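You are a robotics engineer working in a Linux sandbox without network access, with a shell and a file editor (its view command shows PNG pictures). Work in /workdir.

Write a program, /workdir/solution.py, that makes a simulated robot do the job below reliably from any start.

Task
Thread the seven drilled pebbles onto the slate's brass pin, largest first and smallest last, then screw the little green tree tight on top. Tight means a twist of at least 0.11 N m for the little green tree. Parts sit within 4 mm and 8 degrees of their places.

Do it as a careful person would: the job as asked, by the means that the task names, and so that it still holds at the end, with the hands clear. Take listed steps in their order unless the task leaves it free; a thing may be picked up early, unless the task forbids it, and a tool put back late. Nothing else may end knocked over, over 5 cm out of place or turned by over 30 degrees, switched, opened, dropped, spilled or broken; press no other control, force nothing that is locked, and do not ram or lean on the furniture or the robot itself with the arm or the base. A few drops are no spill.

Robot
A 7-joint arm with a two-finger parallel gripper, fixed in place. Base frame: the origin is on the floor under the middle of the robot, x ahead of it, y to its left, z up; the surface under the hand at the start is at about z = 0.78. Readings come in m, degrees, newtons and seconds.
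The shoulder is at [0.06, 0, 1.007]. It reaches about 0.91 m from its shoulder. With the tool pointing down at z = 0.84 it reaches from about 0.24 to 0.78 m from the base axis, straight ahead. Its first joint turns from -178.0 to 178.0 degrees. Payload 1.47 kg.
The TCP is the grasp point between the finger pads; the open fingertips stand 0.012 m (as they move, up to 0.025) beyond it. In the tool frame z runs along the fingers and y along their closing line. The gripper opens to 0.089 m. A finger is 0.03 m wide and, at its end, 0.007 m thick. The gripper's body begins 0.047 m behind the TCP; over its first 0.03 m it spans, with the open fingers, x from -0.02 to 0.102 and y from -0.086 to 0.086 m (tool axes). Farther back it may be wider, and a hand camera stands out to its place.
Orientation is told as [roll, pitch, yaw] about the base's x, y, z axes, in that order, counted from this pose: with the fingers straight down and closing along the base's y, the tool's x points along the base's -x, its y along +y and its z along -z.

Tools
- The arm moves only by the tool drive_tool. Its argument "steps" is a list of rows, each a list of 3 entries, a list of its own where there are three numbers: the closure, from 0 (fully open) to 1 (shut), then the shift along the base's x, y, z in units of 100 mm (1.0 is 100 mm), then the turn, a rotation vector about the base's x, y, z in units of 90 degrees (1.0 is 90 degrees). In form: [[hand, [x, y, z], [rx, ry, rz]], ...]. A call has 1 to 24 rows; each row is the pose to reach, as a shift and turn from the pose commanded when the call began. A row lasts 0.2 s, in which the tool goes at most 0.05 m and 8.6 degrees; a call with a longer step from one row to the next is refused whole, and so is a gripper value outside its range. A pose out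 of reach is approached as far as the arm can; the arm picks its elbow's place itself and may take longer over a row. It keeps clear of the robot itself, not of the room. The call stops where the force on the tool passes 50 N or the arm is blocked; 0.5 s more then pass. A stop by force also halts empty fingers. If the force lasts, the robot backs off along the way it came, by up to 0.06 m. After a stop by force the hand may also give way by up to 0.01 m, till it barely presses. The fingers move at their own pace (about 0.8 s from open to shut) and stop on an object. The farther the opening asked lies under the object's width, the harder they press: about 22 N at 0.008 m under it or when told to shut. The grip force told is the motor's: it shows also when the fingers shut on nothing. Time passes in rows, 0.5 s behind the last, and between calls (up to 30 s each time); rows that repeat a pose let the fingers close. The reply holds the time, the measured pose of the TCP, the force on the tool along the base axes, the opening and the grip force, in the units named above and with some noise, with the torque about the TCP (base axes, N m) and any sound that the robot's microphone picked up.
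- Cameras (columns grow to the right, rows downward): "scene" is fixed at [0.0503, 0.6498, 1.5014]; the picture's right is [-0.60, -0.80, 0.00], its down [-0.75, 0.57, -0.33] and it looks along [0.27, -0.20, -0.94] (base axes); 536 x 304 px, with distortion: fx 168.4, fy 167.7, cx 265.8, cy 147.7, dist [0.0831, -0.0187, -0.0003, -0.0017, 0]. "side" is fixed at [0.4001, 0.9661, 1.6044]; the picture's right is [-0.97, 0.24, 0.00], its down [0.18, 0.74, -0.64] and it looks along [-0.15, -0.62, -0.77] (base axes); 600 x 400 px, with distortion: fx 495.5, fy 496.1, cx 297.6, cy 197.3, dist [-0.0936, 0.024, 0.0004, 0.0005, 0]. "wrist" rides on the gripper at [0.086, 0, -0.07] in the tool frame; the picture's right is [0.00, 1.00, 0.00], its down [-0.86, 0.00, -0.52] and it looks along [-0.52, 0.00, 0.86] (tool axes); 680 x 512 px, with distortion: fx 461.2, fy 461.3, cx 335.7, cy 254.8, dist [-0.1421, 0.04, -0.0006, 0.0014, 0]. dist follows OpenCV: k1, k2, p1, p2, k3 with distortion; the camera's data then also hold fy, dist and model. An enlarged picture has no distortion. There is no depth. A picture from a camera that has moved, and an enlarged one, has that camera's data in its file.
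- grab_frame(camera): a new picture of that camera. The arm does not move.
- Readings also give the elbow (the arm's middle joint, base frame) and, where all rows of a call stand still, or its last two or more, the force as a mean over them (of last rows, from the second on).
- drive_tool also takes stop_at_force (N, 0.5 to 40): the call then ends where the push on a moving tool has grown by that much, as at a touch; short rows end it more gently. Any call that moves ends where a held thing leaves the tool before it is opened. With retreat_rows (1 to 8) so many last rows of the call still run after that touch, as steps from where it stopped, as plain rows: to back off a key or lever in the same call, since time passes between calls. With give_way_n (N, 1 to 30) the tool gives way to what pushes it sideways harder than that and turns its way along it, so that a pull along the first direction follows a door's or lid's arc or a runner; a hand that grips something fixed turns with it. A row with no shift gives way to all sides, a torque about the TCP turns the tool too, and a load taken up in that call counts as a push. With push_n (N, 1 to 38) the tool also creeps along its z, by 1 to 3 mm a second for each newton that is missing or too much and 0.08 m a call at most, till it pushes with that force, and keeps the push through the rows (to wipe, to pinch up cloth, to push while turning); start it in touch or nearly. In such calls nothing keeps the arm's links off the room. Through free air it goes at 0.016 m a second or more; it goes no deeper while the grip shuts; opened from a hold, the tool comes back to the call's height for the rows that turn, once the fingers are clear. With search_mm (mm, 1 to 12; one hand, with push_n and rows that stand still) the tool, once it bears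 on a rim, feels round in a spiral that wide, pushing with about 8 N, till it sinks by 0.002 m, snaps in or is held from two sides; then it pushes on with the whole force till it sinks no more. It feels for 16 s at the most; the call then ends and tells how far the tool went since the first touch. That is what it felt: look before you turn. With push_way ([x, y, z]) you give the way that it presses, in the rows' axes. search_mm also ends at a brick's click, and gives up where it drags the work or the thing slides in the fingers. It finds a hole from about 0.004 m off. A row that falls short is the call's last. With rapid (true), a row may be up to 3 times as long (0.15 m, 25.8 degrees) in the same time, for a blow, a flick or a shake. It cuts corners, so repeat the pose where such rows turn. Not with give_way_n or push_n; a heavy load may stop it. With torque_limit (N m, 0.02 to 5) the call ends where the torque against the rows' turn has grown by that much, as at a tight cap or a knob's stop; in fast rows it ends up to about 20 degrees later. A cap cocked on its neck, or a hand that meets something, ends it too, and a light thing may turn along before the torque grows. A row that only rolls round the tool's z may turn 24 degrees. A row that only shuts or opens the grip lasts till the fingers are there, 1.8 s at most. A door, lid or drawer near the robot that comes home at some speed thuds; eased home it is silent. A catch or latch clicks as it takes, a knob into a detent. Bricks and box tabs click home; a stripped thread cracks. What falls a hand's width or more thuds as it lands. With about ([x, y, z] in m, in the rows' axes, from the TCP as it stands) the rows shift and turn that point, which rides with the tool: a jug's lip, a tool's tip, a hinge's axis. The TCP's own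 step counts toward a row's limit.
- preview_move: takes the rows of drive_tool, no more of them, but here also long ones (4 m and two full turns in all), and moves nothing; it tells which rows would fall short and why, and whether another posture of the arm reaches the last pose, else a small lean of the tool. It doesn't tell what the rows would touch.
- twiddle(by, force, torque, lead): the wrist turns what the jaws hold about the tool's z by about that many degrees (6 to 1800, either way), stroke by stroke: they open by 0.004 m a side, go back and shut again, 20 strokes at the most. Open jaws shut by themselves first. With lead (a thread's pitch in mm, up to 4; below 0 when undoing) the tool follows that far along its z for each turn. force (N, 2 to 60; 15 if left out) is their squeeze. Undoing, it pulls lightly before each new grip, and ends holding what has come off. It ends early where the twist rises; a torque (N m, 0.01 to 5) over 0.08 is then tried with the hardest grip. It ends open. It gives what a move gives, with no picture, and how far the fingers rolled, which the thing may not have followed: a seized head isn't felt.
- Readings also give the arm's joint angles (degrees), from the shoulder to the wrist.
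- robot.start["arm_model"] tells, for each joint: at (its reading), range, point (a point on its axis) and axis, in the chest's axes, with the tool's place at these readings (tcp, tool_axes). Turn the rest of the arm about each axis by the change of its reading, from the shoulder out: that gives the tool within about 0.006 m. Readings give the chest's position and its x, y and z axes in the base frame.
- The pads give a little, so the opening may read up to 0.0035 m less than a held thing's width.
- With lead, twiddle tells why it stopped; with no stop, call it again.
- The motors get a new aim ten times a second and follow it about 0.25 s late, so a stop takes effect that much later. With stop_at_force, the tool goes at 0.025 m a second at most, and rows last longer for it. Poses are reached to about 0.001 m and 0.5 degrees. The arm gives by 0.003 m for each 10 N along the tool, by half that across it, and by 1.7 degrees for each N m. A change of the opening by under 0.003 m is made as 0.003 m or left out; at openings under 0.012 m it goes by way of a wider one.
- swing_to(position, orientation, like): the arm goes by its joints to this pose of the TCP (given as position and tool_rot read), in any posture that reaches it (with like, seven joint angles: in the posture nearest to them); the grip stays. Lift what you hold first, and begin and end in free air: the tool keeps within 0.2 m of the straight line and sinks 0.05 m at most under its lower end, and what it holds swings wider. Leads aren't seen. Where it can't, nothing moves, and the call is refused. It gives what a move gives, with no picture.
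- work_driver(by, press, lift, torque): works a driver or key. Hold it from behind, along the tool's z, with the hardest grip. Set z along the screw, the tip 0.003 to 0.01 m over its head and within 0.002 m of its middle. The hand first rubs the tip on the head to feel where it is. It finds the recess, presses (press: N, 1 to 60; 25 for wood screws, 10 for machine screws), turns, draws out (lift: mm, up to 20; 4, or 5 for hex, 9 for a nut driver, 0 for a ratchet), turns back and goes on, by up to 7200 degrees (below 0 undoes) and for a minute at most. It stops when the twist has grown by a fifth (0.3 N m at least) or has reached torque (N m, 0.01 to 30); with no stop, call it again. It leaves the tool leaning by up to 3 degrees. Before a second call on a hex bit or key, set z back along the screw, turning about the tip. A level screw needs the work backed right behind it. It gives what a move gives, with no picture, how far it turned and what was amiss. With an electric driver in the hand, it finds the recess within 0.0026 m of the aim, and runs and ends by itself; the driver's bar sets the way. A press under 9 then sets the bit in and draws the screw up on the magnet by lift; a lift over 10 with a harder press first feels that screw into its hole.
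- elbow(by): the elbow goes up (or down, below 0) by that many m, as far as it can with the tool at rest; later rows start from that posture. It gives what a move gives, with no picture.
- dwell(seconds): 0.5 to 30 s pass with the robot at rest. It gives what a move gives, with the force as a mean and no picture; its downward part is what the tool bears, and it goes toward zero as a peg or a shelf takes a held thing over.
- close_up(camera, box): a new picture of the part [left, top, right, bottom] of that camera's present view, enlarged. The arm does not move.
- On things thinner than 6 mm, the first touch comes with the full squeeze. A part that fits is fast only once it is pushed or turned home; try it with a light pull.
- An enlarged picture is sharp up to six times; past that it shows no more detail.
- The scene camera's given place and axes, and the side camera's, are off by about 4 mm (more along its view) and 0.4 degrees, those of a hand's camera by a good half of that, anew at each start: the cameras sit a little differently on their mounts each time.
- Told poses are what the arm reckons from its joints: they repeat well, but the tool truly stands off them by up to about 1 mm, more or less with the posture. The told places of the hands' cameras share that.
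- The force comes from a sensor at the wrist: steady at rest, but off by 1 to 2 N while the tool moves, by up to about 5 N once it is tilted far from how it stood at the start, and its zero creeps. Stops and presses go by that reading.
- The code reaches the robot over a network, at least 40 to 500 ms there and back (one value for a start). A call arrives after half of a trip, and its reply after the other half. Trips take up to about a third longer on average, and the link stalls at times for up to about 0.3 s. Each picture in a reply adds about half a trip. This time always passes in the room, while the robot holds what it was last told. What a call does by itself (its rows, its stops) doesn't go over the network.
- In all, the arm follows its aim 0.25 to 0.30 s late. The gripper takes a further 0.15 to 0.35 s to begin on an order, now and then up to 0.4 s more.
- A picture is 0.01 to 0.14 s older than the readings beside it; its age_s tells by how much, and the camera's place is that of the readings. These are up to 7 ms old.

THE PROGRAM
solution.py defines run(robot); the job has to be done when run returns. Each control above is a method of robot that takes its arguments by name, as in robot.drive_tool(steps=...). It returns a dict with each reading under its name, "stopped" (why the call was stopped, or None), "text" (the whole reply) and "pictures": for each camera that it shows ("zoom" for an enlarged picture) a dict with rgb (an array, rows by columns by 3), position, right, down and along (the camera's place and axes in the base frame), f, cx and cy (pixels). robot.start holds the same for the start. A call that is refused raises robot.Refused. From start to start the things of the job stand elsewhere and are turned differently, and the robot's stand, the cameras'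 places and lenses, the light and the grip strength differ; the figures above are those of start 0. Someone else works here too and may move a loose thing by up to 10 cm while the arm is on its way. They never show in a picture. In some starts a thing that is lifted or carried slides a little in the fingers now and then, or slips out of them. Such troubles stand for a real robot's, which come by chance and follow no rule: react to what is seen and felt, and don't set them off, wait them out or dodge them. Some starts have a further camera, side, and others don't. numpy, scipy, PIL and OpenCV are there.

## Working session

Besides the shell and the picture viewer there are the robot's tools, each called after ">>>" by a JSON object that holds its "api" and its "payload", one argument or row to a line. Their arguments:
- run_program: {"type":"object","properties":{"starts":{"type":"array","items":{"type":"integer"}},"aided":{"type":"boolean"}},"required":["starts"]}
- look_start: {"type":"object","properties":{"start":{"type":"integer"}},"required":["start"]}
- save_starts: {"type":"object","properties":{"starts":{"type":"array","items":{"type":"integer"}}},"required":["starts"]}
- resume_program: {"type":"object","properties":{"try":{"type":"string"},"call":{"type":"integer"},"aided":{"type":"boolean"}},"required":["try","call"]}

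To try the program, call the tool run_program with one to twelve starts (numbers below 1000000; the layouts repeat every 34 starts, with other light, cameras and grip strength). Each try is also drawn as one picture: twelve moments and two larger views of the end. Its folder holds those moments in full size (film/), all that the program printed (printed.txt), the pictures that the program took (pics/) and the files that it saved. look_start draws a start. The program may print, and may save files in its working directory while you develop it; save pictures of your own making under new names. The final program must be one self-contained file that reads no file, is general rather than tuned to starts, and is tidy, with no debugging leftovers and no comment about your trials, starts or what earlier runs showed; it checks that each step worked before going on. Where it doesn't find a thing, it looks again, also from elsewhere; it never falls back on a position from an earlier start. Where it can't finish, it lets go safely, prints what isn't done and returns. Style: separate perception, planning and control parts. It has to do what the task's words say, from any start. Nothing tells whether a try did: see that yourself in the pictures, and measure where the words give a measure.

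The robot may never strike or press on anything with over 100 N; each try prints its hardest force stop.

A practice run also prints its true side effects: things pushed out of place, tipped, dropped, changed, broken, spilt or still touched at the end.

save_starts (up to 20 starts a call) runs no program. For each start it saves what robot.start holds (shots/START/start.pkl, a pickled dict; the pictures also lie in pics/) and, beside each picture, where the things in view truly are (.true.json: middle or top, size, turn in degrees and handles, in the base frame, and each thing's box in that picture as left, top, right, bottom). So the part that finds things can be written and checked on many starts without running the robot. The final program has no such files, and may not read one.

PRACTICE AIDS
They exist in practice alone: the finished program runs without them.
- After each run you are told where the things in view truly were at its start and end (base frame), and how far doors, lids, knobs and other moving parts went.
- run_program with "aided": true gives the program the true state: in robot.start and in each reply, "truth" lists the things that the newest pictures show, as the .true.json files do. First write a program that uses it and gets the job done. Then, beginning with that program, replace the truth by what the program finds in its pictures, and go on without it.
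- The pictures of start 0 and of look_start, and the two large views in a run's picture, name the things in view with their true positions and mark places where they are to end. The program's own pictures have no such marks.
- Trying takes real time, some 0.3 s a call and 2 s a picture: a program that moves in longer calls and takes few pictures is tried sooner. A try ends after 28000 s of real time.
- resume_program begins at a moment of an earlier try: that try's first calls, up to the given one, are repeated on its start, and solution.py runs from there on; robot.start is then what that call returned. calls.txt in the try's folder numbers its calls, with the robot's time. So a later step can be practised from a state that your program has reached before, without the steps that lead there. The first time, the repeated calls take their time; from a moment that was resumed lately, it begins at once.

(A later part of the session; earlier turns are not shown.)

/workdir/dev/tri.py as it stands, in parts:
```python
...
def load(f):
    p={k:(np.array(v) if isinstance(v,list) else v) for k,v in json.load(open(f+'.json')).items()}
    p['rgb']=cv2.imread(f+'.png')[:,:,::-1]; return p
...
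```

>>> {"api": "run_program", "payload": {
  "starts": [1000,1003,1006,1009,1012,1015,1018,1021,1024,1027,1030,1034]
}}

```text
start 1000: the program ran to its end; ended at 826 s after 399 calls; force stops 0; side effects: none; picture: runs/035_start1000/film.png
truly, at the start (base frame, m): slate cairn base middle [0.288, 0.443, 0.857], turned -29.0 degrees; grey drilled pebble middle [0.528, 0.229, 0.789], turned -100.0 degrees; red drilled pebble middle [0.132, 0.564, 0.789], turned 27.0 degrees; white drilled pebble middle [0.204, 0.695, 0.789], turned 81.0 degrees; green drilled pebble middle [0.368, 0.239, 0.788], turned 117.0 degrees; black drilled pebble middle [0.339, 0.545, 0.788], turned 135.0 degrees; yellow drilled pebble middle [0.411, 0.29, 0.788], turned 141.0 degrees; blue drilled pebble middle [0.263, 0.606, 0.788], turned -154.0 degrees; little green tree middle [0.047, 0.47, 0.799], turned -11.0 degrees
truly, at the end (base frame, m): slate cairn base middle [0.288, 0.444, 0.857], turned -30.0 degrees; grey drilled pebble middle [0.286, 0.443, 0.813], turned -53.0 degrees; red drilled pebble middle [0.285, 0.442, 0.831], turned 5.0 degrees; white drilled pebble middle [0.287, 0.442, 0.849], turned 1.0 degrees; green drilled pebble middle [0.286, 0.442, 0.867], turned 129.0 degrees; black drilled pebble middle [0.285, 0.443, 0.884], turned 127.0 degrees; yellow drilled pebble middle [0.286, 0.443, 0.9], turned 127.0 degrees; blue drilled pebble middle [0.287, 0.442, 0.916], turned 173.0 degrees; little green tree middle [0.286, 0.443, 0.959], turned -131.0 degrees; coiler crank middle [0.384, 0.613, 0.899], turned to 0.0 degrees (shut 0.0, open 360.0); coiler reel middle [0.373, 0.727, 0.82], turned to 0.0 degrees (shut 0.0, open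 360.0); bead dish middle [0.53, 0.601, 0.806], turned -45.0 degrees
truly, parts that move: coiler crank turns from 0 (shut) to 360 (open) degrees: 0 at the start, 0 to 0 on the way, 0 at the end; coiler reel turns from 0 (shut) to 360 (open) degrees: 0 at the start, 0 to 0 on the way, 0 at the end; curing cabinet door turns from 0 (shut) to 100 (open) degrees: 0 at the start, 0 to 0 on the way, 0 at the end; turntable switch slides from 0 (shut) to 16 (open) mm: 0 at the start, 0 to 0 on the way, 0 at the end; bead scale tare button slides from 0 (shut) to 2 (open) mm: -0 at the start, -0 to -0 on the way, -0 at the end
Done: the pebbles are on the pin and the tree is tight.

start 1003: the program ran to its end; ended at 811 s after 401 calls; force stops 0; side effects: none; picture: runs/035_start1003/film.png
truly, at the start (base frame, m): slate cairn base middle [0.345, 0.486, 0.857], turned -47.0 degrees; grey drilled pebble middle [0.51, 0.43, 0.789], turned 5.0 degrees; red drilled pebble middle [0.274, 0.623, 0.789], turned 27.0 degrees; white drilled pebble middle [0.104, 0.585, 0.789], turned 67.0 degrees; green drilled pebble middle [0.436, 0.546, 0.788], turned -143.0 degrees; black drilled pebble middle [0.471, 0.208, 0.788], turned 101.0 degrees; yellow drilled pebble middle [0.466, 0.327, 0.788], turned -131.0 degrees; blue drilled pebble middle [0.201, 0.526, 0.788], turned 179.0 degrees; little green tree middle [0.273, 0.364, 0.799], turned -123.0 degrees; coiler crank middle [0.419, 0.649, 0.899], turned to 0.0 degrees (shut 0.0, open 360.0)
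truly, at the end (base frame, m): slate cairn base middle [0.346, 0.486, 0.857], turned -48.0 degrees; grey drilled pebble middle [0.345, 0.485, 0.813], turned -6.0 degrees; red drilled pebble middle [0.344, 0.486, 0.831], turned -6.0 degrees; white drilled pebble middle [0.345, 0.485, 0.849], turned -5.0 degrees; green drilled pebble middle [0.344, 0.486, 0.867], turned -57.0 degrees; black drilled pebble middle [0.343, 0.485, 0.884], turned 124.0 degrees; yellow drilled pebble middle [0.344, 0.486, 0.9], turned 178.0 degrees; blue drilled pebble middle [0.344, 0.485, 0.916], turned 167.0 degrees; little green tree middle [0.344, 0.486, 0.959], turned -172.0 degrees; coiler crank middle [0.419, 0.649, 0.899], turned to 0.0 degrees (shut 0.0, open 360.0); bead dish middle [0.565, 0.637, 0.806], turned -45.0 degrees; coiler reel middle [0.408, 0.762, 0.82], turned to 0.0 degrees (shut 0.0, open 360.0)
truly, parts that move: coiler crank turns from 0 (shut) to 360 (open) degrees: 0 at the start, 0 to 0 on the way, 0 at the end; coiler reel turns from 0 (shut) to 360 (open) degrees: 0 at the start, 0 to 0 on the way, 0 at the end; start key of the curing cabinet slides from 0 (shut) to 2 (open) mm: -0 at the start, -0 to -0 on the way, -0 at the end; turntable switch slides from 0 (shut) to 16 (open) mm: 0 at the start, 0 to 0 on the way, 0 at the end; bead scale tare button slides from 0 (shut) to 2 (open) mm: -0 at the start, -0 to -0 on the way, -0 at the end
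Done: the pebbles are on the pin and the tree is tight.

start 1006: the program ran to its end; ended at 705 s after 386 calls; force stops 0; side effects: none; picture: runs/035_start1006/film.png
truly, at the start (base frame, m): slate cairn base middle [0.385, 0.532, 0.857], turned 56.0 degrees; grey drilled pebble middle [0.126, 0.516, 0.789], turned -26.0 degrees; red drilled pebble middle [0.343, 0.663, 0.789], turned 43.0 degrees; white drilled pebble middle [0.277, 0.58, 0.789], turned 43.0 degrees; green drilled pebble middle [0.588, 0.304, 0.788], turned -88.0 degrees; black drilled pebble middle [0.479, 0.424, 0.788], turned 136.0 degrees; yellow drilled pebble middle [0.242, 0.477, 0.788], turned -162.0 degrees; blue drilled pebble middle [0.237, 0.698, 0.788], turned 56.0 degrees; little green tree middle [0.36, 0.347, 0.799], turned 66.0 degrees; coiler crank middle [0.454, 0.684, 0.899], turned to 0.0 degrees (shut 0.0, open 360.0)
truly, at the end (base frame, m): slate cairn base middle [0.385, 0.533, 0.857], turned 56.0 degrees; grey drilled pebble middle [0.387, 0.53, 0.813], turned -57.0 degrees; red drilled pebble middle [0.385, 0.532, 0.831], turned -5.0 degrees; white drilled pebble middle [0.386, 0.531, 0.849], turned -5.0 degrees; green drilled pebble middle [0.386, 0.532, 0.867], turned -60.0 degrees; black drilled pebble middle [0.385, 0.531, 0.884], turned 123.0 degrees; yellow drilled pebble middle [0.386, 0.532, 0.9], turned 171.0 degrees; blue drilled pebble middle [0.386, 0.532, 0.916], turned -18.0 degrees; little green tree middle [0.386, 0.531, 0.959], turned 65.0 degrees; coiler crank middle [0.454, 0.684, 0.899], turned to 0.0 degrees (shut 0.0, open 360.0)
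truly, parts that move: coiler crank turns from 0 (shut) to 360 (open) degrees: 0 at the start, 0 to 0 on the way, 0 at the end; coiler reel turns from 0 (shut) to 360 (open) degrees: 0 at the start, 0 to 0 on the way, 0 at the end; turntable switch slides from 0 (shut) to 16 (open) mm: 0 at the start, 0 to 0 on the way, 0 at the end; start key of the curing cabinet slides from 0 (shut) to 2 (open) mm: -0 at the start, -0 to -0 on the way, -0 at the end
Done: the pebbles are on the pin and the tree is tight.

start 1009: the program ran to its end; ended at 800 s after 416 calls; force stops 0; side effects: none; picture: runs/035_start1009/film.png
truly, at the start (base frame, m): slate cairn base middle [0.461, 0.542, 0.857], turned -37.0 degrees; grey drilled pebble middle [0.362, 0.4, 0.789], turned -139.0 degrees; red drilled pebble middle [0.33, 0.494, 0.789], turned 47.0 degrees; white drilled pebble middle [0.217, 0.641, 0.789], turned -35.0 degrees; green drilled pebble middle [0.63, 0.447, 0.788], turned 165.0 degrees; black drilled pebble middle [0.412, 0.677, 0.788], turned -93.0 degrees; yellow drilled pebble middle [0.163, 0.591, 0.788], turned -110.0 degrees; blue drilled pebble middle [0.326, 0.612, 0.788], turned -80.0 degrees; little green tree middle [0.629, 0.324, 0.799], turned -131.0 degrees
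truly, at the end (base frame, m): slate cairn base middle [0.461, 0.542, 0.857], turned -38.0 degrees; grey drilled pebble middle [0.46, 0.54, 0.813], turned -70.0 degrees; red drilled pebble middle [0.459, 0.54, 0.831], turned 77.0 degrees; white drilled pebble middle [0.46, 0.541, 0.849], turned -64.0 degrees; green drilled pebble middle [0.46, 0.54, 0.867], turned 165.0 degrees; black drilled pebble middle [0.46, 0.541, 0.884], turned -59.0 degrees; yellow drilled pebble middle [0.46, 0.54, 0.9], turned -84.0 degrees; blue drilled pebble middle [0.46, 0.54, 0.916], turned -79.0 degrees; little green tree middle [0.459, 0.541, 0.959], turned -158.0 degrees; coiler crank middle [0.525, 0.684, 0.899], turned to 0.0 degrees (shut 0.0, open 360.0)
truly, parts that move: coiler crank turns from 0 (shut) to 360 (open) degrees: 0 at the start, 0 to 0 on the way, 0 at the end; coiler reel turns from 0 (shut) to 360 (open) degrees: 0 at the start, 0 to 0 on the way, 0 at the end; bead scale tare button slides from 0 (shut) to 2 (open) mm: -0 at the start, -0 to -0 on the way, -0 at the end
Done: the pebbles are on the pin and the tree is tight.

start 1012: the program ran to its end; ended at 673 s after 375 calls; force stops 0; side effects: none; picture: runs/035_start1012/film.png
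truly, at the start (base frame, m): slate cairn base middle [0.456, 0.562, 0.857], turned -129.0 degrees; grey drilled pebble middle [0.448, 0.292, 0.789], turned -100.0 degrees; red drilled pebble middle [0.241, 0.536, 0.789], turned 134.0 degrees; white drilled pebble middle [0.081, 0.695, 0.789], turned 76.0 degrees; green drilled pebble middle [0.337, 0.493, 0.788], turned 41.0 degrees; black drilled pebble middle [0.572, 0.432, 0.788], turned 12.0 degrees; yellow drilled pebble middle [0.327, 0.378, 0.788], turned 61.0 degrees; blue drilled pebble middle [0.223, 0.735, 0.788], turned 19.0 degrees; little green tree middle [0.595, 0.262, 0.799], turned 4.0 degrees
truly, at the end (base frame, m): slate cairn base middle [0.455, 0.561, 0.857], turned -129.0 degrees; grey drilled pebble middle [0.454, 0.563, 0.813], turned -160.0 degrees; red drilled pebble middle [0.454, 0.563, 0.831], turned 22.0 degrees; white drilled pebble middle [0.456, 0.562, 0.849], turned 14.0 degrees; green drilled pebble middle [0.454, 0.563, 0.867], turned 22.0 degrees; black drilled pebble middle [0.455, 0.563, 0.884], turned 17.0 degrees; yellow drilled pebble middle [0.454, 0.563, 0.9], turned 17.0 degrees; blue drilled pebble middle [0.454, 0.563, 0.916], turned -10.0 degrees; little green tree middle [0.455, 0.563, 0.959], turned -165.0 degrees; coiler crank middle [0.454, 0.684, 0.899], turned to 0.0 degrees (shut 0.0, open 360.0)
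truly, parts that move: coiler crank turns from 0 (shut) to 360 (open) degrees: 0 at the start, 0 to 0 on the way, 0 at the end; coiler reel turns from 0 (shut) to 360 (open) degrees: 0 at the start, 0 to 0 on the way, 0 at the end; turntable switch slides from 0 (shut) to 16 (open) mm: 0 at the start, 0 to 0 on the way, 0 at the end; bead scale tare button slides from 0 (shut) to 2 (open) mm: -0 at the start, -0 to -0 on the way, -0 at the end; curing cabinet door turns from 0 (shut) to 100 (open) degrees: 0 at the start, 0 to 0 on the way, 0 at the end; start key of the curing cabinet slides from 0 (shut) to 2 (open) mm: -0 at the start, -0 to -0 on the way, -0 at the end
Done: the pebbles are on the pin and the tree is tight.

start 1015: the program ran to its end; ended at 744 s after 428 calls; force stops 0; side effects: none; picture: runs/035_start1015/film.png
truly, at the start (base frame, m): slate cairn base middle [0.299, 0.524, 0.857], turned -45.0 degrees; grey drilled pebble middle [0.337, 0.37, 0.789], turned -131.0 degrees; red drilled pebble middle [0.267, 0.691, 0.789], turned -22.0 degrees; white drilled pebble middle [0.12, 0.517, 0.789], turned 62.0 degrees; green drilled pebble middle [0.446, 0.358, 0.788], turned -45.0 degrees; black drilled pebble middle [0.441, 0.53, 0.788], turned 83.0 degrees; yellow drilled pebble middle [0.038, 0.733, 0.788], turned -133.0 degrees; blue drilled pebble middle [0.171, 0.646, 0.788], turned -75.0 degrees; little green tree middle [0.425, 0.254, 0.799], turned -161.0 degrees; coiler crank middle [0.384, 0.684, 0.899], turned to 0.0 degrees (shut 0.0, open 360.0); coiler reel middle [0.373, 0.797, 0.82], turned to 0.0 degrees (shut 0.0, open 360.0)
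truly, at the end (base frame, m): slate cairn base middle [0.299, 0.524, 0.857], turned -45.0 degrees; grey drilled pebble middle [0.298, 0.523, 0.813], turned -50.0 degrees; red drilled pebble middle [0.298, 0.524, 0.831], turned -92.0 degrees; white drilled pebble middle [0.298, 0.524, 0.849], turned 90.0 degrees; green drilled pebble middle [0.298, 0.524, 0.867], turned -45.0 degrees; black drilled pebble middle [0.296, 0.523, 0.884], turned 134.0 degrees; yellow drilled pebble middle [0.297, 0.524, 0.9], turned 179.0 degrees; blue drilled pebble middle [0.298, 0.523, 0.916], turned 178.0 degrees; little green tree middle [0.297, 0.523, 0.959], turned -120.0 degrees; coiler crank middle [0.384, 0.684, 0.899], turned to 0.0 degrees (shut 0.0, open 360.0)
truly, parts that move: coiler crank turns from 0 (shut) to 360 (open) degrees: 0 at the start, 0 to 0 on the way, 0 at the end; coiler reel turns from 0 (shut) to 360 (open) degrees: 0 at the start, 0 to 0 on the way, 0 at the end; turntable switch slides from 0 (shut) to 16 (open) mm: 0 at the start, 0 to 0 on the way, 0 at the end; bead scale tare button slides from 0 (shut) to 2 (open) mm: -0 at the start, -0 to -0 on the way, -0 at the end
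Done: the pebbles are on the pin and the tree is tight.

start 1018: the program ran to its end; ended at 692 s after 389 calls; force stops 0; side effects: none; picture: runs/035_start1018/film.png
truly, at the start (base frame, m): slate cairn base middle [0.253, 0.486, 0.857], turned -48.0 degrees; grey drilled pebble middle [0.208, 0.345, 0.789], turned -135.0 degrees; red drilled pebble middle [0.163, 0.578, 0.789], turned 76.0 degrees; white drilled pebble middle [-0.047, 0.631, 0.789], turned -60.0 degrees; green drilled pebble middle [0.447, 0.348, 0.788], turned -11.0 degrees; black drilled pebble middle [0.411, 0.425, 0.788], turned 78.0 degrees; yellow drilled pebble middle [0.122, 0.388, 0.788], turned 159.0 degrees; blue drilled pebble middle [0.099, 0.668, 0.788], turned 27.0 degrees; little green tree middle [0.298, 0.587, 0.799], turned 146.0 degrees; coiler crank middle [0.348, 0.649, 0.899], turned to 0.0 degrees (shut 0.0, open 360.0)
truly, at the end (base frame, m): slate cairn base middle [0.253, 0.486, 0.857], turned -48.0 degrees; grey drilled pebble middle [0.252, 0.486, 0.813], turned -46.0 degrees; red drilled pebble middle [0.251, 0.485, 0.831], turned 95.0 degrees; white drilled pebble middle [0.251, 0.486, 0.849], turned -46.0 degrees; green drilled pebble middle [0.251, 0.487, 0.867], turned -46.0 degrees; black drilled pebble middle [0.251, 0.486, 0.884], turned 136.0 degrees; yellow drilled pebble middle [0.252, 0.486, 0.9], turned 130.0 degrees; blue drilled pebble middle [0.251, 0.485, 0.916], turned 3.0 degrees; little green tree middle [0.251, 0.486, 0.959], turned 102.0 degrees; coiler crank middle [0.348, 0.649, 0.899], turned to 0.0 degrees (shut 0.0, open 360.0); coiler reel middle [0.337, 0.762, 0.82], turned to 0.0 degrees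 (shut 0.0, open 360.0); bead dish middle [0.495, 0.637, 0.806], turned -45.0 degrees
truly, parts that move: coiler crank turns from 0 (shut) to 360 (open) degrees: 0 at the start, 0 to 0 on the way, 0 at the end; coiler reel turns from 0 (shut) to 360 (open) degrees: 0 at the start, 0 to 0 on the way, 0 at the end; curing cabinet door turns from 0 (shut) to 100 (open) degrees: 0 at the start, 0 to 0 on the way, 0 at the end; turntable switch slides from 0 (shut) to 16 (open) mm: 0 at the start, 0 to 0 on the way, 0 at the end; bead scale tare button slides from 0 (shut) to 2 (open) mm: -0 at the start, -0 to -0 on the way, -0 at the end
Done: the pebbles are on the pin and the tree is tight.

start 1021: the program ran to its end; ended at 661 s after 380 calls; force stops 0; side effects: none; picture: runs/035_start1021/film.png
truly, at the start (base frame, m): slate cairn base middle [0.288, 0.601, 0.857], turned 65.0 degrees; grey drilled pebble middle [0.385, 0.29, 0.789], turned -11.0 degrees; red drilled pebble middle [0.285, 0.402, 0.789], turned -15.0 degrees; white drilled pebble middle [0.027, 0.627, 0.789], turned 68.0 degrees; green drilled pebble middle [0.517, 0.451, 0.788], turned 64.0 degrees; black drilled pebble middle [0.175, 0.479, 0.788], turned -3.0 degrees; yellow drilled pebble middle [0.356, 0.467, 0.788], turned 33.0 degrees; blue drilled pebble middle [0.152, 0.703, 0.788], turned -20.0 degrees; little green tree middle [0.455, 0.53, 0.799], turned 179.0 degrees; coiler crank middle [0.384, 0.684, 0.899], turned to 0.0 degrees (shut 0.0, open 360.0)
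truly, at the end (base frame, m): slate cairn base middle [0.288, 0.601, 0.857], turned 64.0 degrees; grey drilled pebble middle [0.291, 0.6, 0.813], turned 2.0 degrees; red drilled pebble middle [0.29, 0.6, 0.831], turned -46.0 degrees; white drilled pebble middle [0.29, 0.599, 0.849], turned 6.0 degrees; green drilled pebble middle [0.29, 0.599, 0.867], turned 140.0 degrees; black drilled pebble middle [0.291, 0.6, 0.884], turned -47.0 degrees; yellow drilled pebble middle [0.29, 0.6, 0.9], turned 116.0 degrees; blue drilled pebble middle [0.29, 0.6, 0.916], turned -89.0 degrees; little green tree middle [0.289, 0.599, 0.959], turned 160.0 degrees; coiler crank middle [0.384, 0.684, 0.899], turned to 0.0 degrees (shut 0.0, open 360.0)
truly, parts that move: coiler crank turns from 0 (shut) to 360 (open) degrees: 0 at the start, 0 to 0 on the way, 0 at the end; coiler reel turns from 0 (shut) to 360 (open) degrees: 0 at the start, 0 to 0 on the way, 0 at the end; turntable switch slides from 0 (shut) to 16 (open) mm: 0 at the start, 0 to 0 on the way, 0 at the end; curing cabinet door turns from 0 (shut) to 100 (open) degrees: 0 at the start, 0 to 0 on the way, 0 at the end
Done: the pebbles are on the pin and the tree is tight.

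start 1024: the program ran to its end; ended at 863 s after 424 calls; force stops 0; side effects: none; picture: runs/035_start1024/film.png
truly, at the start (base frame, m): slate cairn base middle [0.369, 0.453, 0.857], turned -45.0 degrees; grey drilled pebble middle [0.354, 0.292, 0.789], turned -91.0 degrees; red drilled pebble middle [0.254, 0.579, 0.789], turned -134.0 degrees; white drilled pebble middle [0.175, 0.452, 0.789], turned 134.0 degrees; green drilled pebble middle [0.575, 0.259, 0.788], turned -65.0 degrees; black drilled pebble middle [0.465, 0.36, 0.788], turned 162.0 degrees; yellow drilled pebble middle [0.508, 0.409, 0.788], turned 118.0 degrees; blue drilled pebble middle [0.258, 0.695, 0.788], turned 53.0 degrees; little green tree middle [0.464, 0.565, 0.799], turned -129.0 degrees
truly, at the end (base frame, m): slate cairn base middle [0.369, 0.453, 0.857], turned -45.0 degrees; grey drilled pebble middle [0.368, 0.451, 0.813], turned -59.0 degrees; red drilled pebble middle [0.368, 0.453, 0.831], turned 172.0 degrees; white drilled pebble middle [0.368, 0.453, 0.849], turned 119.0 degrees; green drilled pebble middle [0.368, 0.452, 0.867], turned -60.0 degrees; black drilled pebble middle [0.367, 0.452, 0.884], turned 121.0 degrees; yellow drilled pebble middle [0.368, 0.452, 0.9], turned 118.0 degrees; blue drilled pebble middle [0.368, 0.452, 0.916], turned -12.0 degrees; little green tree middle [0.367, 0.453, 0.959], turned -170.0 degrees; coiler crank middle [0.454, 0.613, 0.899], turned to 0.0 degrees (shut 0.0, open 360.0); coiler reel middle [0.443, 0.727, 0.82], turned to 0.0 degrees (shut 0.0, open 360.0); bead dish middle [0.601, 0.601, 0.806], turned -45.0 degrees
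truly, parts that move: coiler crank turns from 0 (shut) to 360 (open) degrees: 0 at the start, 0 to 0 on the way, 0 at the end; bead scale tare button slides from 0 (shut) to 2 (open) mm: -0 at the start, -0 to -0 on the way, -0 at the end; coiler reel turns from 0 (shut) to 360 (open) degrees: 0 at the start, 0 to 0 on the way, 0 at the end; start key of the curing cabinet slides from 0 (shut) to 2 (open) mm: -0 at the start, -0 to -0 on the way, -0 at the end; turntable switch slides from 0 (shut) to 16 (open) mm: 0 at the start, 0 to 0 on the way, 0 at the end; curing cabinet door turns from 0 (shut) to 100 (open) degrees: 0 at the start, 0 to 0 on the way, 0 at the end
Done: the pebbles are on the pin and the tree is tight.

start 1027: the program ran to its end; ended at 739 s after 397 calls; force stops 0; side effects: none; picture: runs/035_start1027/film.png
truly, at the start (base frame, m): slate cairn base middle [0.334, 0.489, 0.857], turned -45.0 degrees; grey drilled pebble middle [0.45, 0.281, 0.789], turned -167.0 degrees; red drilled pebble middle [0.278, 0.635, 0.789], turned 73.0 degrees; white drilled pebble middle [0.168, 0.529, 0.789], turned -117.0 degrees; green drilled pebble middle [0.368, 0.342, 0.788], turned 42.0 degrees; black drilled pebble middle [0.414, 0.561, 0.788], turned 94.0 degrees; yellow drilled pebble middle [0.205, 0.43, 0.788], turned -17.0 degrees; blue drilled pebble middle [0.149, 0.638, 0.788], turned 3.0 degrees; little green tree middle [0.492, 0.471, 0.799], turned 77.0 degrees
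truly, at the end (base frame, m): slate cairn base middle [0.334, 0.489, 0.857], turned -45.0 degrees; grey drilled pebble middle [0.333, 0.489, 0.813], turned -56.0 degrees; red drilled pebble middle [0.333, 0.489, 0.831], turned 124.0 degrees; white drilled pebble middle [0.332, 0.489, 0.849], turned -54.0 degrees; green drilled pebble middle [0.333, 0.487, 0.867], turned 129.0 degrees; black drilled pebble middle [0.332, 0.488, 0.884], turned 178.0 degrees; yellow drilled pebble middle [0.333, 0.488, 0.9], turned -9.0 degrees; blue drilled pebble middle [0.333, 0.488, 0.916], turned -11.0 degrees; little green tree middle [0.332, 0.489, 0.959], turned 81.0 degrees; coiler crank middle [0.419, 0.649, 0.899], turned to 0.0 degrees (shut 0.0, open 360.0); bead dish middle [0.565, 0.637, 0.806], turned -45.0 degrees; coiler reel middle [0.408, 0.762, 0.82], turned to 0.0 degrees (shut 0.0, open 360.0)
truly, parts that move: coiler crank turns from 0 (shut) to 360 (open) degrees: 0 at the start, 0 to 0 on the way, 0 at the end; coiler reel turns from 0 (shut) to 360 (open) degrees: 0 at the start, 0 to 0 on the way, 0 at the end; turntable switch slides from 0 (shut) to 16 (open) mm: 0 at the start, 0 to 0 on the way, 0 at the end; curing cabinet door turns from 0 (shut) to 100 (open) degrees: 0 at the start, 0 to 0 on the way, 0 at the end
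Done: the pebbles are on the pin and the tree is tight.

start 1030: the program ran to its end; ended at 903 s after 405 calls; force stops 0; side effects: none; picture: runs/035_start1030/film.png
truly, at the start (base frame, m): slate cairn base middle [0.486, 0.527, 0.857], turned -40.0 degrees; grey drilled pebble middle [0.518, 0.376, 0.789], turned 28.0 degrees; red drilled pebble middle [0.282, 0.626, 0.789], turned -105.0 degrees; white drilled pebble middle [0.145, 0.619, 0.789], turned 16.0 degrees; green drilled pebble middle [0.604, 0.287, 0.788], turned -164.0 degrees; black drilled pebble middle [0.384, 0.419, 0.788], turned -115.0 degrees; yellow drilled pebble middle [0.282, 0.464, 0.788], turned -2.0 degrees; blue drilled pebble middle [0.221, 0.729, 0.788], turned -39.0 degrees; little green tree middle [0.635, 0.392, 0.799], turned -43.0 degrees; coiler crank middle [0.56, 0.649, 0.899], turned to 0.0 degrees (shut 0.0, open 360.0)
truly, at the end (base frame, m): slate cairn base middle [0.487, 0.527, 0.857], turned -40.0 degrees; grey drilled pebble middle [0.485, 0.528, 0.813], turned 116.0 degrees; red drilled pebble middle [0.486, 0.526, 0.831], turned 168.0 degrees; white drilled pebble middle [0.486, 0.526, 0.849], turned -16.0 degrees; green drilled pebble middle [0.486, 0.527, 0.867], turned -74.0 degrees; black drilled pebble middle [0.485, 0.526, 0.884], turned -71.0 degrees; yellow drilled pebble middle [0.486, 0.526, 0.9], turned -66.0 degrees; blue drilled pebble middle [0.485, 0.526, 0.916], turned -70.0 degrees; little green tree middle [0.485, 0.527, 0.959], turned -165.0 degrees; coiler crank middle [0.56, 0.649, 0.899], turned to 0.0 degrees (shut 0.0, open 360.0)
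truly, parts that move: coiler crank turns from 0 (shut) to 360 (open) degrees: 0 at the start, 0 to 0 on the way, 0 at the end; coiler reel turns from 0 (shut) to 360 (open) degrees: 0 at the start, 0 to 0 on the way, 0 at the end; turntable switch slides from 0 (shut) to 16 (open) mm: 0 at the start, 0 to 0 on the way, 0 at the end; curing cabinet door turns from 0 (shut) to 100 (open) degrees: 0 at the start, 0 to 0 on the way, 0 at the end
Done: the pebbles are on the pin and the tree is tight.

start 1034: the program ran to its end; ended at 763 s after 427 calls; force stops 0; side effects: none; picture: runs/035_start1034/film.png
truly, at the start (base frame, m): slate cairn base middle [0.288, 0.443, 0.857], turned -29.0 degrees; grey drilled pebble middle [0.528, 0.229, 0.789], turned -100.0 degrees; red drilled pebble middle [0.132, 0.564, 0.789], turned 27.0 degrees; white drilled pebble middle [0.204, 0.695, 0.789], turned 81.0 degrees; green drilled pebble middle [0.368, 0.239, 0.788], turned 117.0 degrees; black drilled pebble middle [0.339, 0.545, 0.788], turned 135.0 degrees; yellow drilled pebble middle [0.411, 0.29, 0.788], turned 141.0 degrees; blue drilled pebble middle [0.263, 0.606, 0.788], turned -154.0 degrees; little green tree middle [0.047, 0.47, 0.799], turned -11.0 degrees; coiler crank middle [0.384, 0.613, 0.899], turned to 0.0 degrees (shut 0.0, open 360.0); coiler reel middle [0.373, 0.727, 0.82], turned to 0.0 degrees (shut 0.0, open 360.0); bead dish middle [0.53, 0.601, 0.806], turned -45.0 degrees
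truly, at the end (base frame, m): slate cairn base middle [0.288, 0.444, 0.857], turned -30.0 degrees; grey drilled pebble middle [0.286, 0.442, 0.813], turned -54.0 degrees; red drilled pebble middle [0.285, 0.443, 0.831], turned 5.0 degrees; white drilled pebble middle [0.287, 0.444, 0.849], turned 128.0 degrees; green drilled pebble middle [0.287, 0.443, 0.867], turned 124.0 degrees; black drilled pebble middle [0.286, 0.442, 0.884], turned 180.0 degrees; yellow drilled pebble middle [0.286, 0.443, 0.9], turned 171.0 degrees; blue drilled pebble middle [0.287, 0.443, 0.916], turned 171.0 degrees; little green tree middle [0.286, 0.443, 0.959], turned -147.0 degrees; coiler crank middle [0.384, 0.613, 0.899], turned to 0.0 degrees (shut 0.0, open 360.0); coiler reel middle [0.373, 0.727, 0.82], turned to 0.0 degrees (shut 0.0, open 360.0); bead dish middle [0.53, 0.601, 0.806], turned -45.0 degrees
truly, parts that move: coiler crank turns from 0 (shut) to 360 (open) degrees: 0 at the start, 0 to 0 on the way, 0 at the end; coiler reel turns from 0 (shut) to 360 (open) degrees: 0 at the start, 0 to 0 on the way, 0 at the end; turntable switch slides from 0 (shut) to 16 (open) mm: 0 at the start, 0 to 0 on the way, 0 at the end; curing cabinet door turns from 0 (shut) to 100 (open) degrees: 0 at the start, 0 to 0 on the way, 0 at the end; bead scale tare button slides from 0 (shut) to 2 (open) mm: -0 at the start, -0 to -0 on the way, -0 at the end
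Done: the pebbles are on the pin and the tree is tight.
```

```bash
cd /workdir && md5sum solution.py && ls runs/035_start1024 && head -c 1500 runs/035_start1024/calls.txt && echo ... && tail -n 8 runs/035_start1024/calls.txt | cut -c1-300; echo; for d in runs/035_start*; do echo $d thud:$(grep -c -i thud $d/calls.txt) stop:$(grep -c -i -E "stopped|left the" $d/calls.txt); done; echo; grep -n -i -E "stop|thud|left" runs/034_start373/calls.txt | cut -c1-220 | head -12
```

```text
e0c9727f938dcebf82a4b5c7f2c16c9f  solution.py
calls.txt
film
film.png
pics
printed.txt
solution.py
1 3.9 s swing_to
2 4.2 s grab_frame
3 7.0 s swing_to
4 7.3 s grab_frame
5 9.6 s swing_to
6 9.9 s grab_frame
7 12.6 s swing_to
8 13.0 s grab_frame
9 16.1 s swing_to
10 16.4 s grab_frame
11 19.1 s swing_to
12 19.4 s grab_frame
13 22.5 s swing_to
14 24.1 s drive_tool
15 24.4 s close_up
16 27.9 s swing_to
17 29.6 s drive_tool
18 29.9 s close_up
19 32.1 s swing_to
20 33.8 s drive_tool
21 34.1 s close_up
22 35.9 s swing_to
23 37.6 s drive_tool
24 37.9 s close_up
25 41.1 s swing_to
26 44.2 s swing_to
27 45.9 s drive_tool
28 46.2 s close_up
29 48.4 s swing_to
30 50.0 s drive_tool
31 50.4 s close_up
32 53.0 s swing_to
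33 53.3 s close_up
34 55.6 s swing_to
35 57.8 s swing_to
36 59.6 s drive_tool
37 65.6 s drive_tool
38 65.9 s close_up
39 67.5 s drive_tool
40 70.8 s drive_tool
41 72.9 s drive_tool
42 75.4 s drive_tool
43 77.2 s swing_to
44 79.0 s drive_tool
45 79.3 s close_up
46 79.8 s close_up
47 81.6 s drive_tool
48 83.3 s drive_tool
49 83.7 s close_up
50 85.6 s drive_tool
51 87.8 s drive_tool
52 90.1 s drive_tool
53 92.3 s drive_tool
54 94.6 s drive_tool
55 95.9 s drive_tool
56 98.2 s drive_tool
57 101.0 s drive_tool
58 103.8 s drive_tool
59 106.5 s drive_tool
60 107.8 s drive_tool
61 109.2 s drive_tool
62 110.4 s drive_tool
63 111.8 s drive_tool
64 113.7 s drive_tool
65 116.0 s drive_tool
66 117.8 s drive_tool
67 118.1 s close_up
68 120.7 s swing_to
69 122.8 s swing_to
70 123.2 s close_up
71 126.2 s swing_to
72 128.3 s drive_tool
73 134.2 s drive_tool
74 134.5 s close_up
75 136.1 s ...
417 850.9 s drive_tool
418 852.3 s drive_tool
419 853.4 s drive_tool
420 854.4 s drive_tool
421 856.3 s drive_tool
422 858.8 s drive_tool
423 860.5 s drive_tool
424 862.4 s swing_to

runs/035_start1000 thud:0 stop:0
runs/035_start1003 thud:0 stop:0
runs/035_start1006 thud:0 stop:0
runs/035_start1009 thud:0 stop:0
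runs/035_start1012 thud:0 stop:0
runs/035_start1015 thud:0 stop:0
runs/035_start1018 thud:0 stop:0
runs/035_start1021 thud:0 stop:0
runs/035_start1024 thud:0 stop:0
runs/035_start1027 thud:0 stop:0
runs/035_start1030 thud:0 stop:0
runs/035_start1034 thud:0 stop:0
```

View /workdir/runs/035_start1024/film.png

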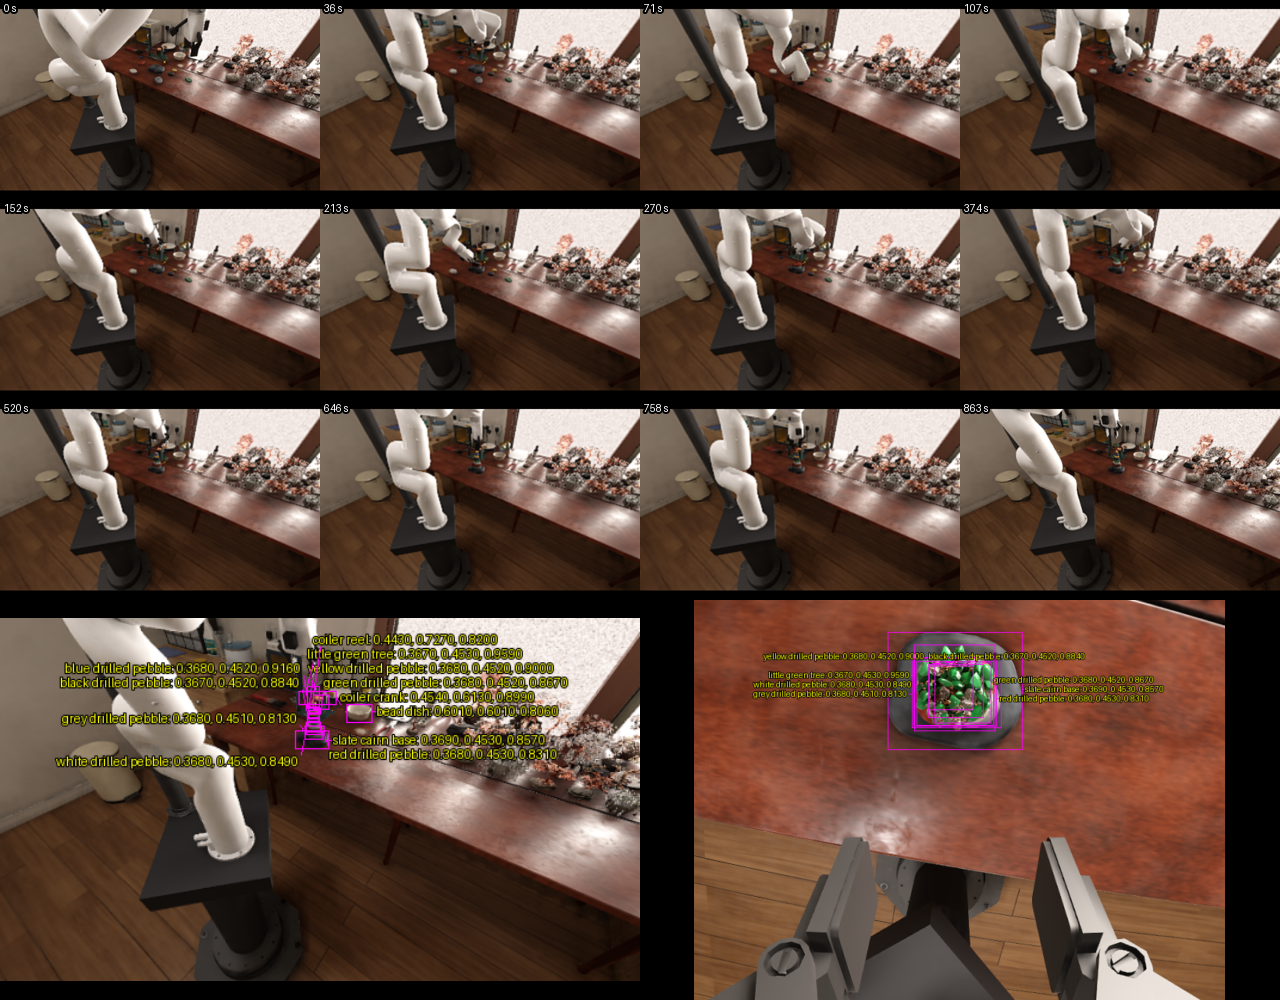

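```bash
cd /workdir && ls runs/035_start1024/pics | head -30 | tr '\n' ' '; ls runs/035_start1024/pics | wc -l; cat runs/035_start1024/pics/$(ls runs/035_start1024/pics | grep json | sed -n 16p); echo; python3 - <<'EOF'
import json,glob,os,re
import numpy as np
for d in sorted(glob.glob('runs/035_start*'))+['runs/034_start371','runs/034_start373','runs/034_start369','runs/034_start347']:
    calls=[l.split() for l in open(d+'/calls.txt')]
    shots=[c for c in calls if c[3] in('close_up','grab_frame')]
    fs=sorted(f for f in glob.glob(d+'/pics/*.json') if 'true' not in f and not os.path.basename(f).startswith('000'))
    out=[]
    for f in fs:
        j=json.load(open(f)); p=j['position']; n=os.path.basename(f)[:3]
        if 'zoom' in f and abs(p[2]-1.1)<0.003 and j['along'][2]<-0.99: out.append('%s(%.2f,%.2f)'%(n,p[0],p[1]))
    print(os.path.basename(d),len(shots),len(fs),'looks',len(out),' '.join(out))
EOF
```

```text
000_scene.json 000_scene.png 000_side.json 000_side.png 000_wrist.json 000_wrist.png 002_wrist.json 002_wrist.png 005_wrist.json 005_wrist.png 007_wrist.json 007_wrist.png 010_wrist.json 010_wrist.png 012_wrist.json 012_wrist.png 015_wrist.json 015_wrist.png 019_zoom.json 019_zoom.png 023_zoom.json 023_zoom.png 026_zoom.json 026_zoom.png 030_zoom.json 030_zoom.png 035_zoom.json 035_zoom.png 039_zoom.json 039_zoom.png 138
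{"position": [0.3559, 0.2953, 1.0998], "right": [0.7061, -0.7081, -0.001], "down": [-0.7081, -0.7061, -0.0026], "along": [0.0011, 0.0026, -1.0], "f": 552.0, "cx": 343.5, "cy": 257.9, "age_s": 0.033}
035_start1000 64 64 looks 9 042(0.53,0.23) 084(0.13,0.56) 123(0.20,0.70) 162(0.37,0.24) 184(0.37,0.24) 219(0.34,0.55) 251(0.41,0.29) 284(0.26,0.61) 316(0.05,0.47)
035_start1003 61 61 looks 9 036(0.51,0.43) 078(0.27,0.63) 118(0.10,0.59) 155(0.43,0.55) 178(0.37,0.36) 212(0.47,0.21) 245(0.47,0.33) 277(0.20,0.53) 309(0.27,0.37)
035_start1006 60 60 looks 8 036(0.12,0.52) 079(0.35,0.66) 117(0.28,0.58) 154(0.59,0.30) 189(0.48,0.42) 236(0.24,0.48) 269(0.24,0.70) 301(0.36,0.35)
035_start1009 67 67 looks 9 046(0.36,0.40) 089(0.33,0.50) 111(0.33,0.49) 149(0.22,0.64) 184(0.63,0.45) 217(0.41,0.68) 250(0.16,0.59) 282(0.33,0.61) 313(0.63,0.32)
035_start1012 59 59 looks 8 040(0.45,0.29) 081(0.24,0.54) 121(0.08,0.70) 156(0.34,0.49) 189(0.57,0.43) 220(0.33,0.38) 252(0.22,0.74) 284(0.60,0.26)
035_start1015 72 72 looks 11 035(0.34,0.37) 076(0.27,0.69) 117(0.12,0.52) 137(0.13,0.51) 158(0.13,0.51) 193(0.45,0.36) 231(0.44,0.53) 262(0.04,0.73) 294(0.17,0.64) 314(0.16,0.58) 344(0.42,0.26)
035_start1018 59 59 looks 9 035(0.21,0.35) 080(0.16,0.58) 119(-0.05,0.64) 156(0.45,0.35) 191(0.41,0.42) 222(0.12,0.39) 254(0.10,0.67) 286(0.30,0.59) 305(0.11,0.53)
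035_start1021 57 57 looks 8 035(0.39,0.29) 077(0.29,0.40) 116(0.03,0.63) 151(0.52,0.45) 187(0.17,0.48) 221(0.36,0.47) 253(0.15,0.71) 287(0.46,0.53)
035_start1024 66 66 looks 10 042(0.36,0.30) 090(0.25,0.58) 112(0.24,0.57) 155(0.17,0.45) 190(0.58,0.26) 224(0.47,0.36) 257(0.51,0.41) 289(0.26,0.70) 323(0.43,0.51) 343(0.50,0.33)
035_start1027 61 61 looks 9 035(0.45,0.29) 078(0.27,0.64) 118(0.17,0.53) 154(0.37,0.34) 189(0.41,0.56) 212(0.22,0.58) 244(0.20,0.43) 277(0.15,0.64) 309(0.49,0.47)
035_start1030 64 64 looks 9 042(0.52,0.38) 090(0.28,0.63) 130(0.14,0.62) 165(0.61,0.29) 200(0.39,0.42) 219(0.43,0.40) 250(0.28,0.46) 282(0.22,0.73) 315(0.64,0.39)
035_start1034 70 70 looks 10 040(0.53,0.23) 082(0.13,0.56) 121(0.21,0.69) 157(0.37,0.24) 194(0.34,0.54) 217(0.16,0.54) 248(0.41,0.29) 270(0.41,0.29) 302(0.26,0.60) 334(0.05,0.47)
034_start371 76 76 looks 12 035(0.37,0.21) 057(0.37,0.22) 083(0.18,0.48) 107(0.18,0.48) 143(0.50,0.40) 182(0.22,0.34) 220(0.53,0.23) 253(0.46,0.31) 273(0.45,0.31) 304(0.27,0.40) 336(0.22,0.58) 368(0.10,0.56)
034_start373 73 73 looks 11 039(0.44,0.39) 083(0.31,0.81) 126(0.20,0.70) 149(0.19,0.70) 185(0.56,0.30) 205(0.51,0.54) 228(0.49,0.45) 262(0.58,0.42) 294(0.27,0.60) 326(0.12,0.63) 357(0.28,0.51)
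034_start369 60 60 looks 9 035(0.34,0.37) 076(0.27,0.69) 117(0.12,0.51) 153(0.44,0.36) 188(0.44,0.53) 220(0.04,0.73) 252(0.17,0.64) 286(0.42,0.25) 302(0.41,0.25)
034_start347 61 61 looks 9 034(0.45,0.28) 075(0.28,0.63) 116(0.17,0.53) 152(0.37,0.34) 187(0.41,0.56) 210(0.17,0.53) 242(0.21,0.43) 274(0.15,0.64) 306(0.49,0.47)
```

```bash
cd /workdir && python3 - <<'EOF'
import json,glob,os
L={'swing_to':'S','drive_tool':'d','close_up':'Z','grab_frame':'G'}
for d in sorted(glob.glob('runs/035_start*'))+['runs/034_start371','runs/034_start373','runs/034_start369','runs/034_start347']:
    calls=[l.split() for l in open(d+'/calls.txt')]
    shots=[i for i,c in enumerate(calls) if c[3] in('close_up','grab_frame')]
    fs=sorted(f for f in glob.glob(d+'/pics/*.json') if 'true' not in f and not os.path.basename(f).startswith('000'))
    looks=[]
    for i,f in zip(shots,fs):
        j=json.load(open(f)); p=j['position']
        if 'zoom' in f and abs(p[2]-1.1)<0.003 and j['along'][2]<-0.99: looks.append((i,os.path.basename(f)[:3],p))
    for (a,n,p),(b,m,q) in zip(looks,looks[1:]):
        s=''.join(L[c[3]] for c in calls[a:b+1])
        if s.count('Z')<6: print(os.path.basename(d),n,m,'(%.2f,%.2f)->(%.2f,%.2f)'%(*p[:2],*q[:2]),s)
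EOF
```

```text
035_start1000 162 184 (0.37,0.24)->(0.37,0.24) ZSSddZddddddSSSZZSGSZ
035_start1003 155 178 (0.43,0.55)->(0.37,0.36) ZSddddddSdddddSZZSGSZ
035_start1009 089 111 (0.33,0.50)->(0.33,0.49) ZSddZdddddddSZZSGSZ
035_start1015 117 137 (0.12,0.52)->(0.13,0.51) ZSddZddddddSZZSGSZ
035_start1015 137 158 (0.13,0.51)->(0.13,0.51) ZSSddZddddddSSZZSGSZ
035_start1015 294 314 (0.17,0.64)->(0.16,0.58) ZSddZddddSSSdSZZSGSZ
035_start1018 286 305 (0.30,0.59)->(0.11,0.53) ZSSddddddSdddddSGSZ
035_start1024 090 112 (0.25,0.58)->(0.24,0.57) ZSddZddddSddSZZSGSZ
035_start1024 323 343 (0.43,0.51)->(0.50,0.33) ZSddddddddSdddddSGSZ
035_start1027 189 212 (0.41,0.56)->(0.22,0.58) ZSddddddSdddddSZZSGSZ
035_start1030 200 219 (0.39,0.42)->(0.43,0.40) ZSddZddddddSZZSGSZ
035_start1034 194 217 (0.34,0.54)->(0.16,0.54) ZSddddddSdddddSZZSGSZ
035_start1034 248 270 (0.41,0.29)->(0.41,0.29) ZSSddZdddddddSSZZSGSZ
034_start371 035 057 (0.37,0.21)->(0.37,0.22) ZSddZddddddSZZSGSZ
034_start371 057 083 (0.37,0.22)->(0.18,0.48) ZSddddddSdddddSZZSGSZ
034_start371 083 107 (0.18,0.48)->(0.18,0.48) ZSddZdddddddSSZZSGSZ
034_start371 253 273 (0.46,0.31)->(0.45,0.31) ZSSddZddddddSSZZSGSZ
034_start373 126 149 (0.20,0.70)->(0.19,0.70) ZSSddZddddSddSSZZSGSZ
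034_start373 185 205 (0.56,0.30)->(0.51,0.54) ZSddZddddSdSSZZSGSZ
034_start373 205 228 (0.51,0.54)->(0.49,0.45) ZSddddddSdddddSZZSGSZ
034_start369 286 302 (0.42,0.25)->(0.41,0.25) ZSddZdddddddSGSZ
034_start347 187 210 (0.41,0.56)->(0.17,0.53) ZSddddddSdddddSZZSGSZ
```

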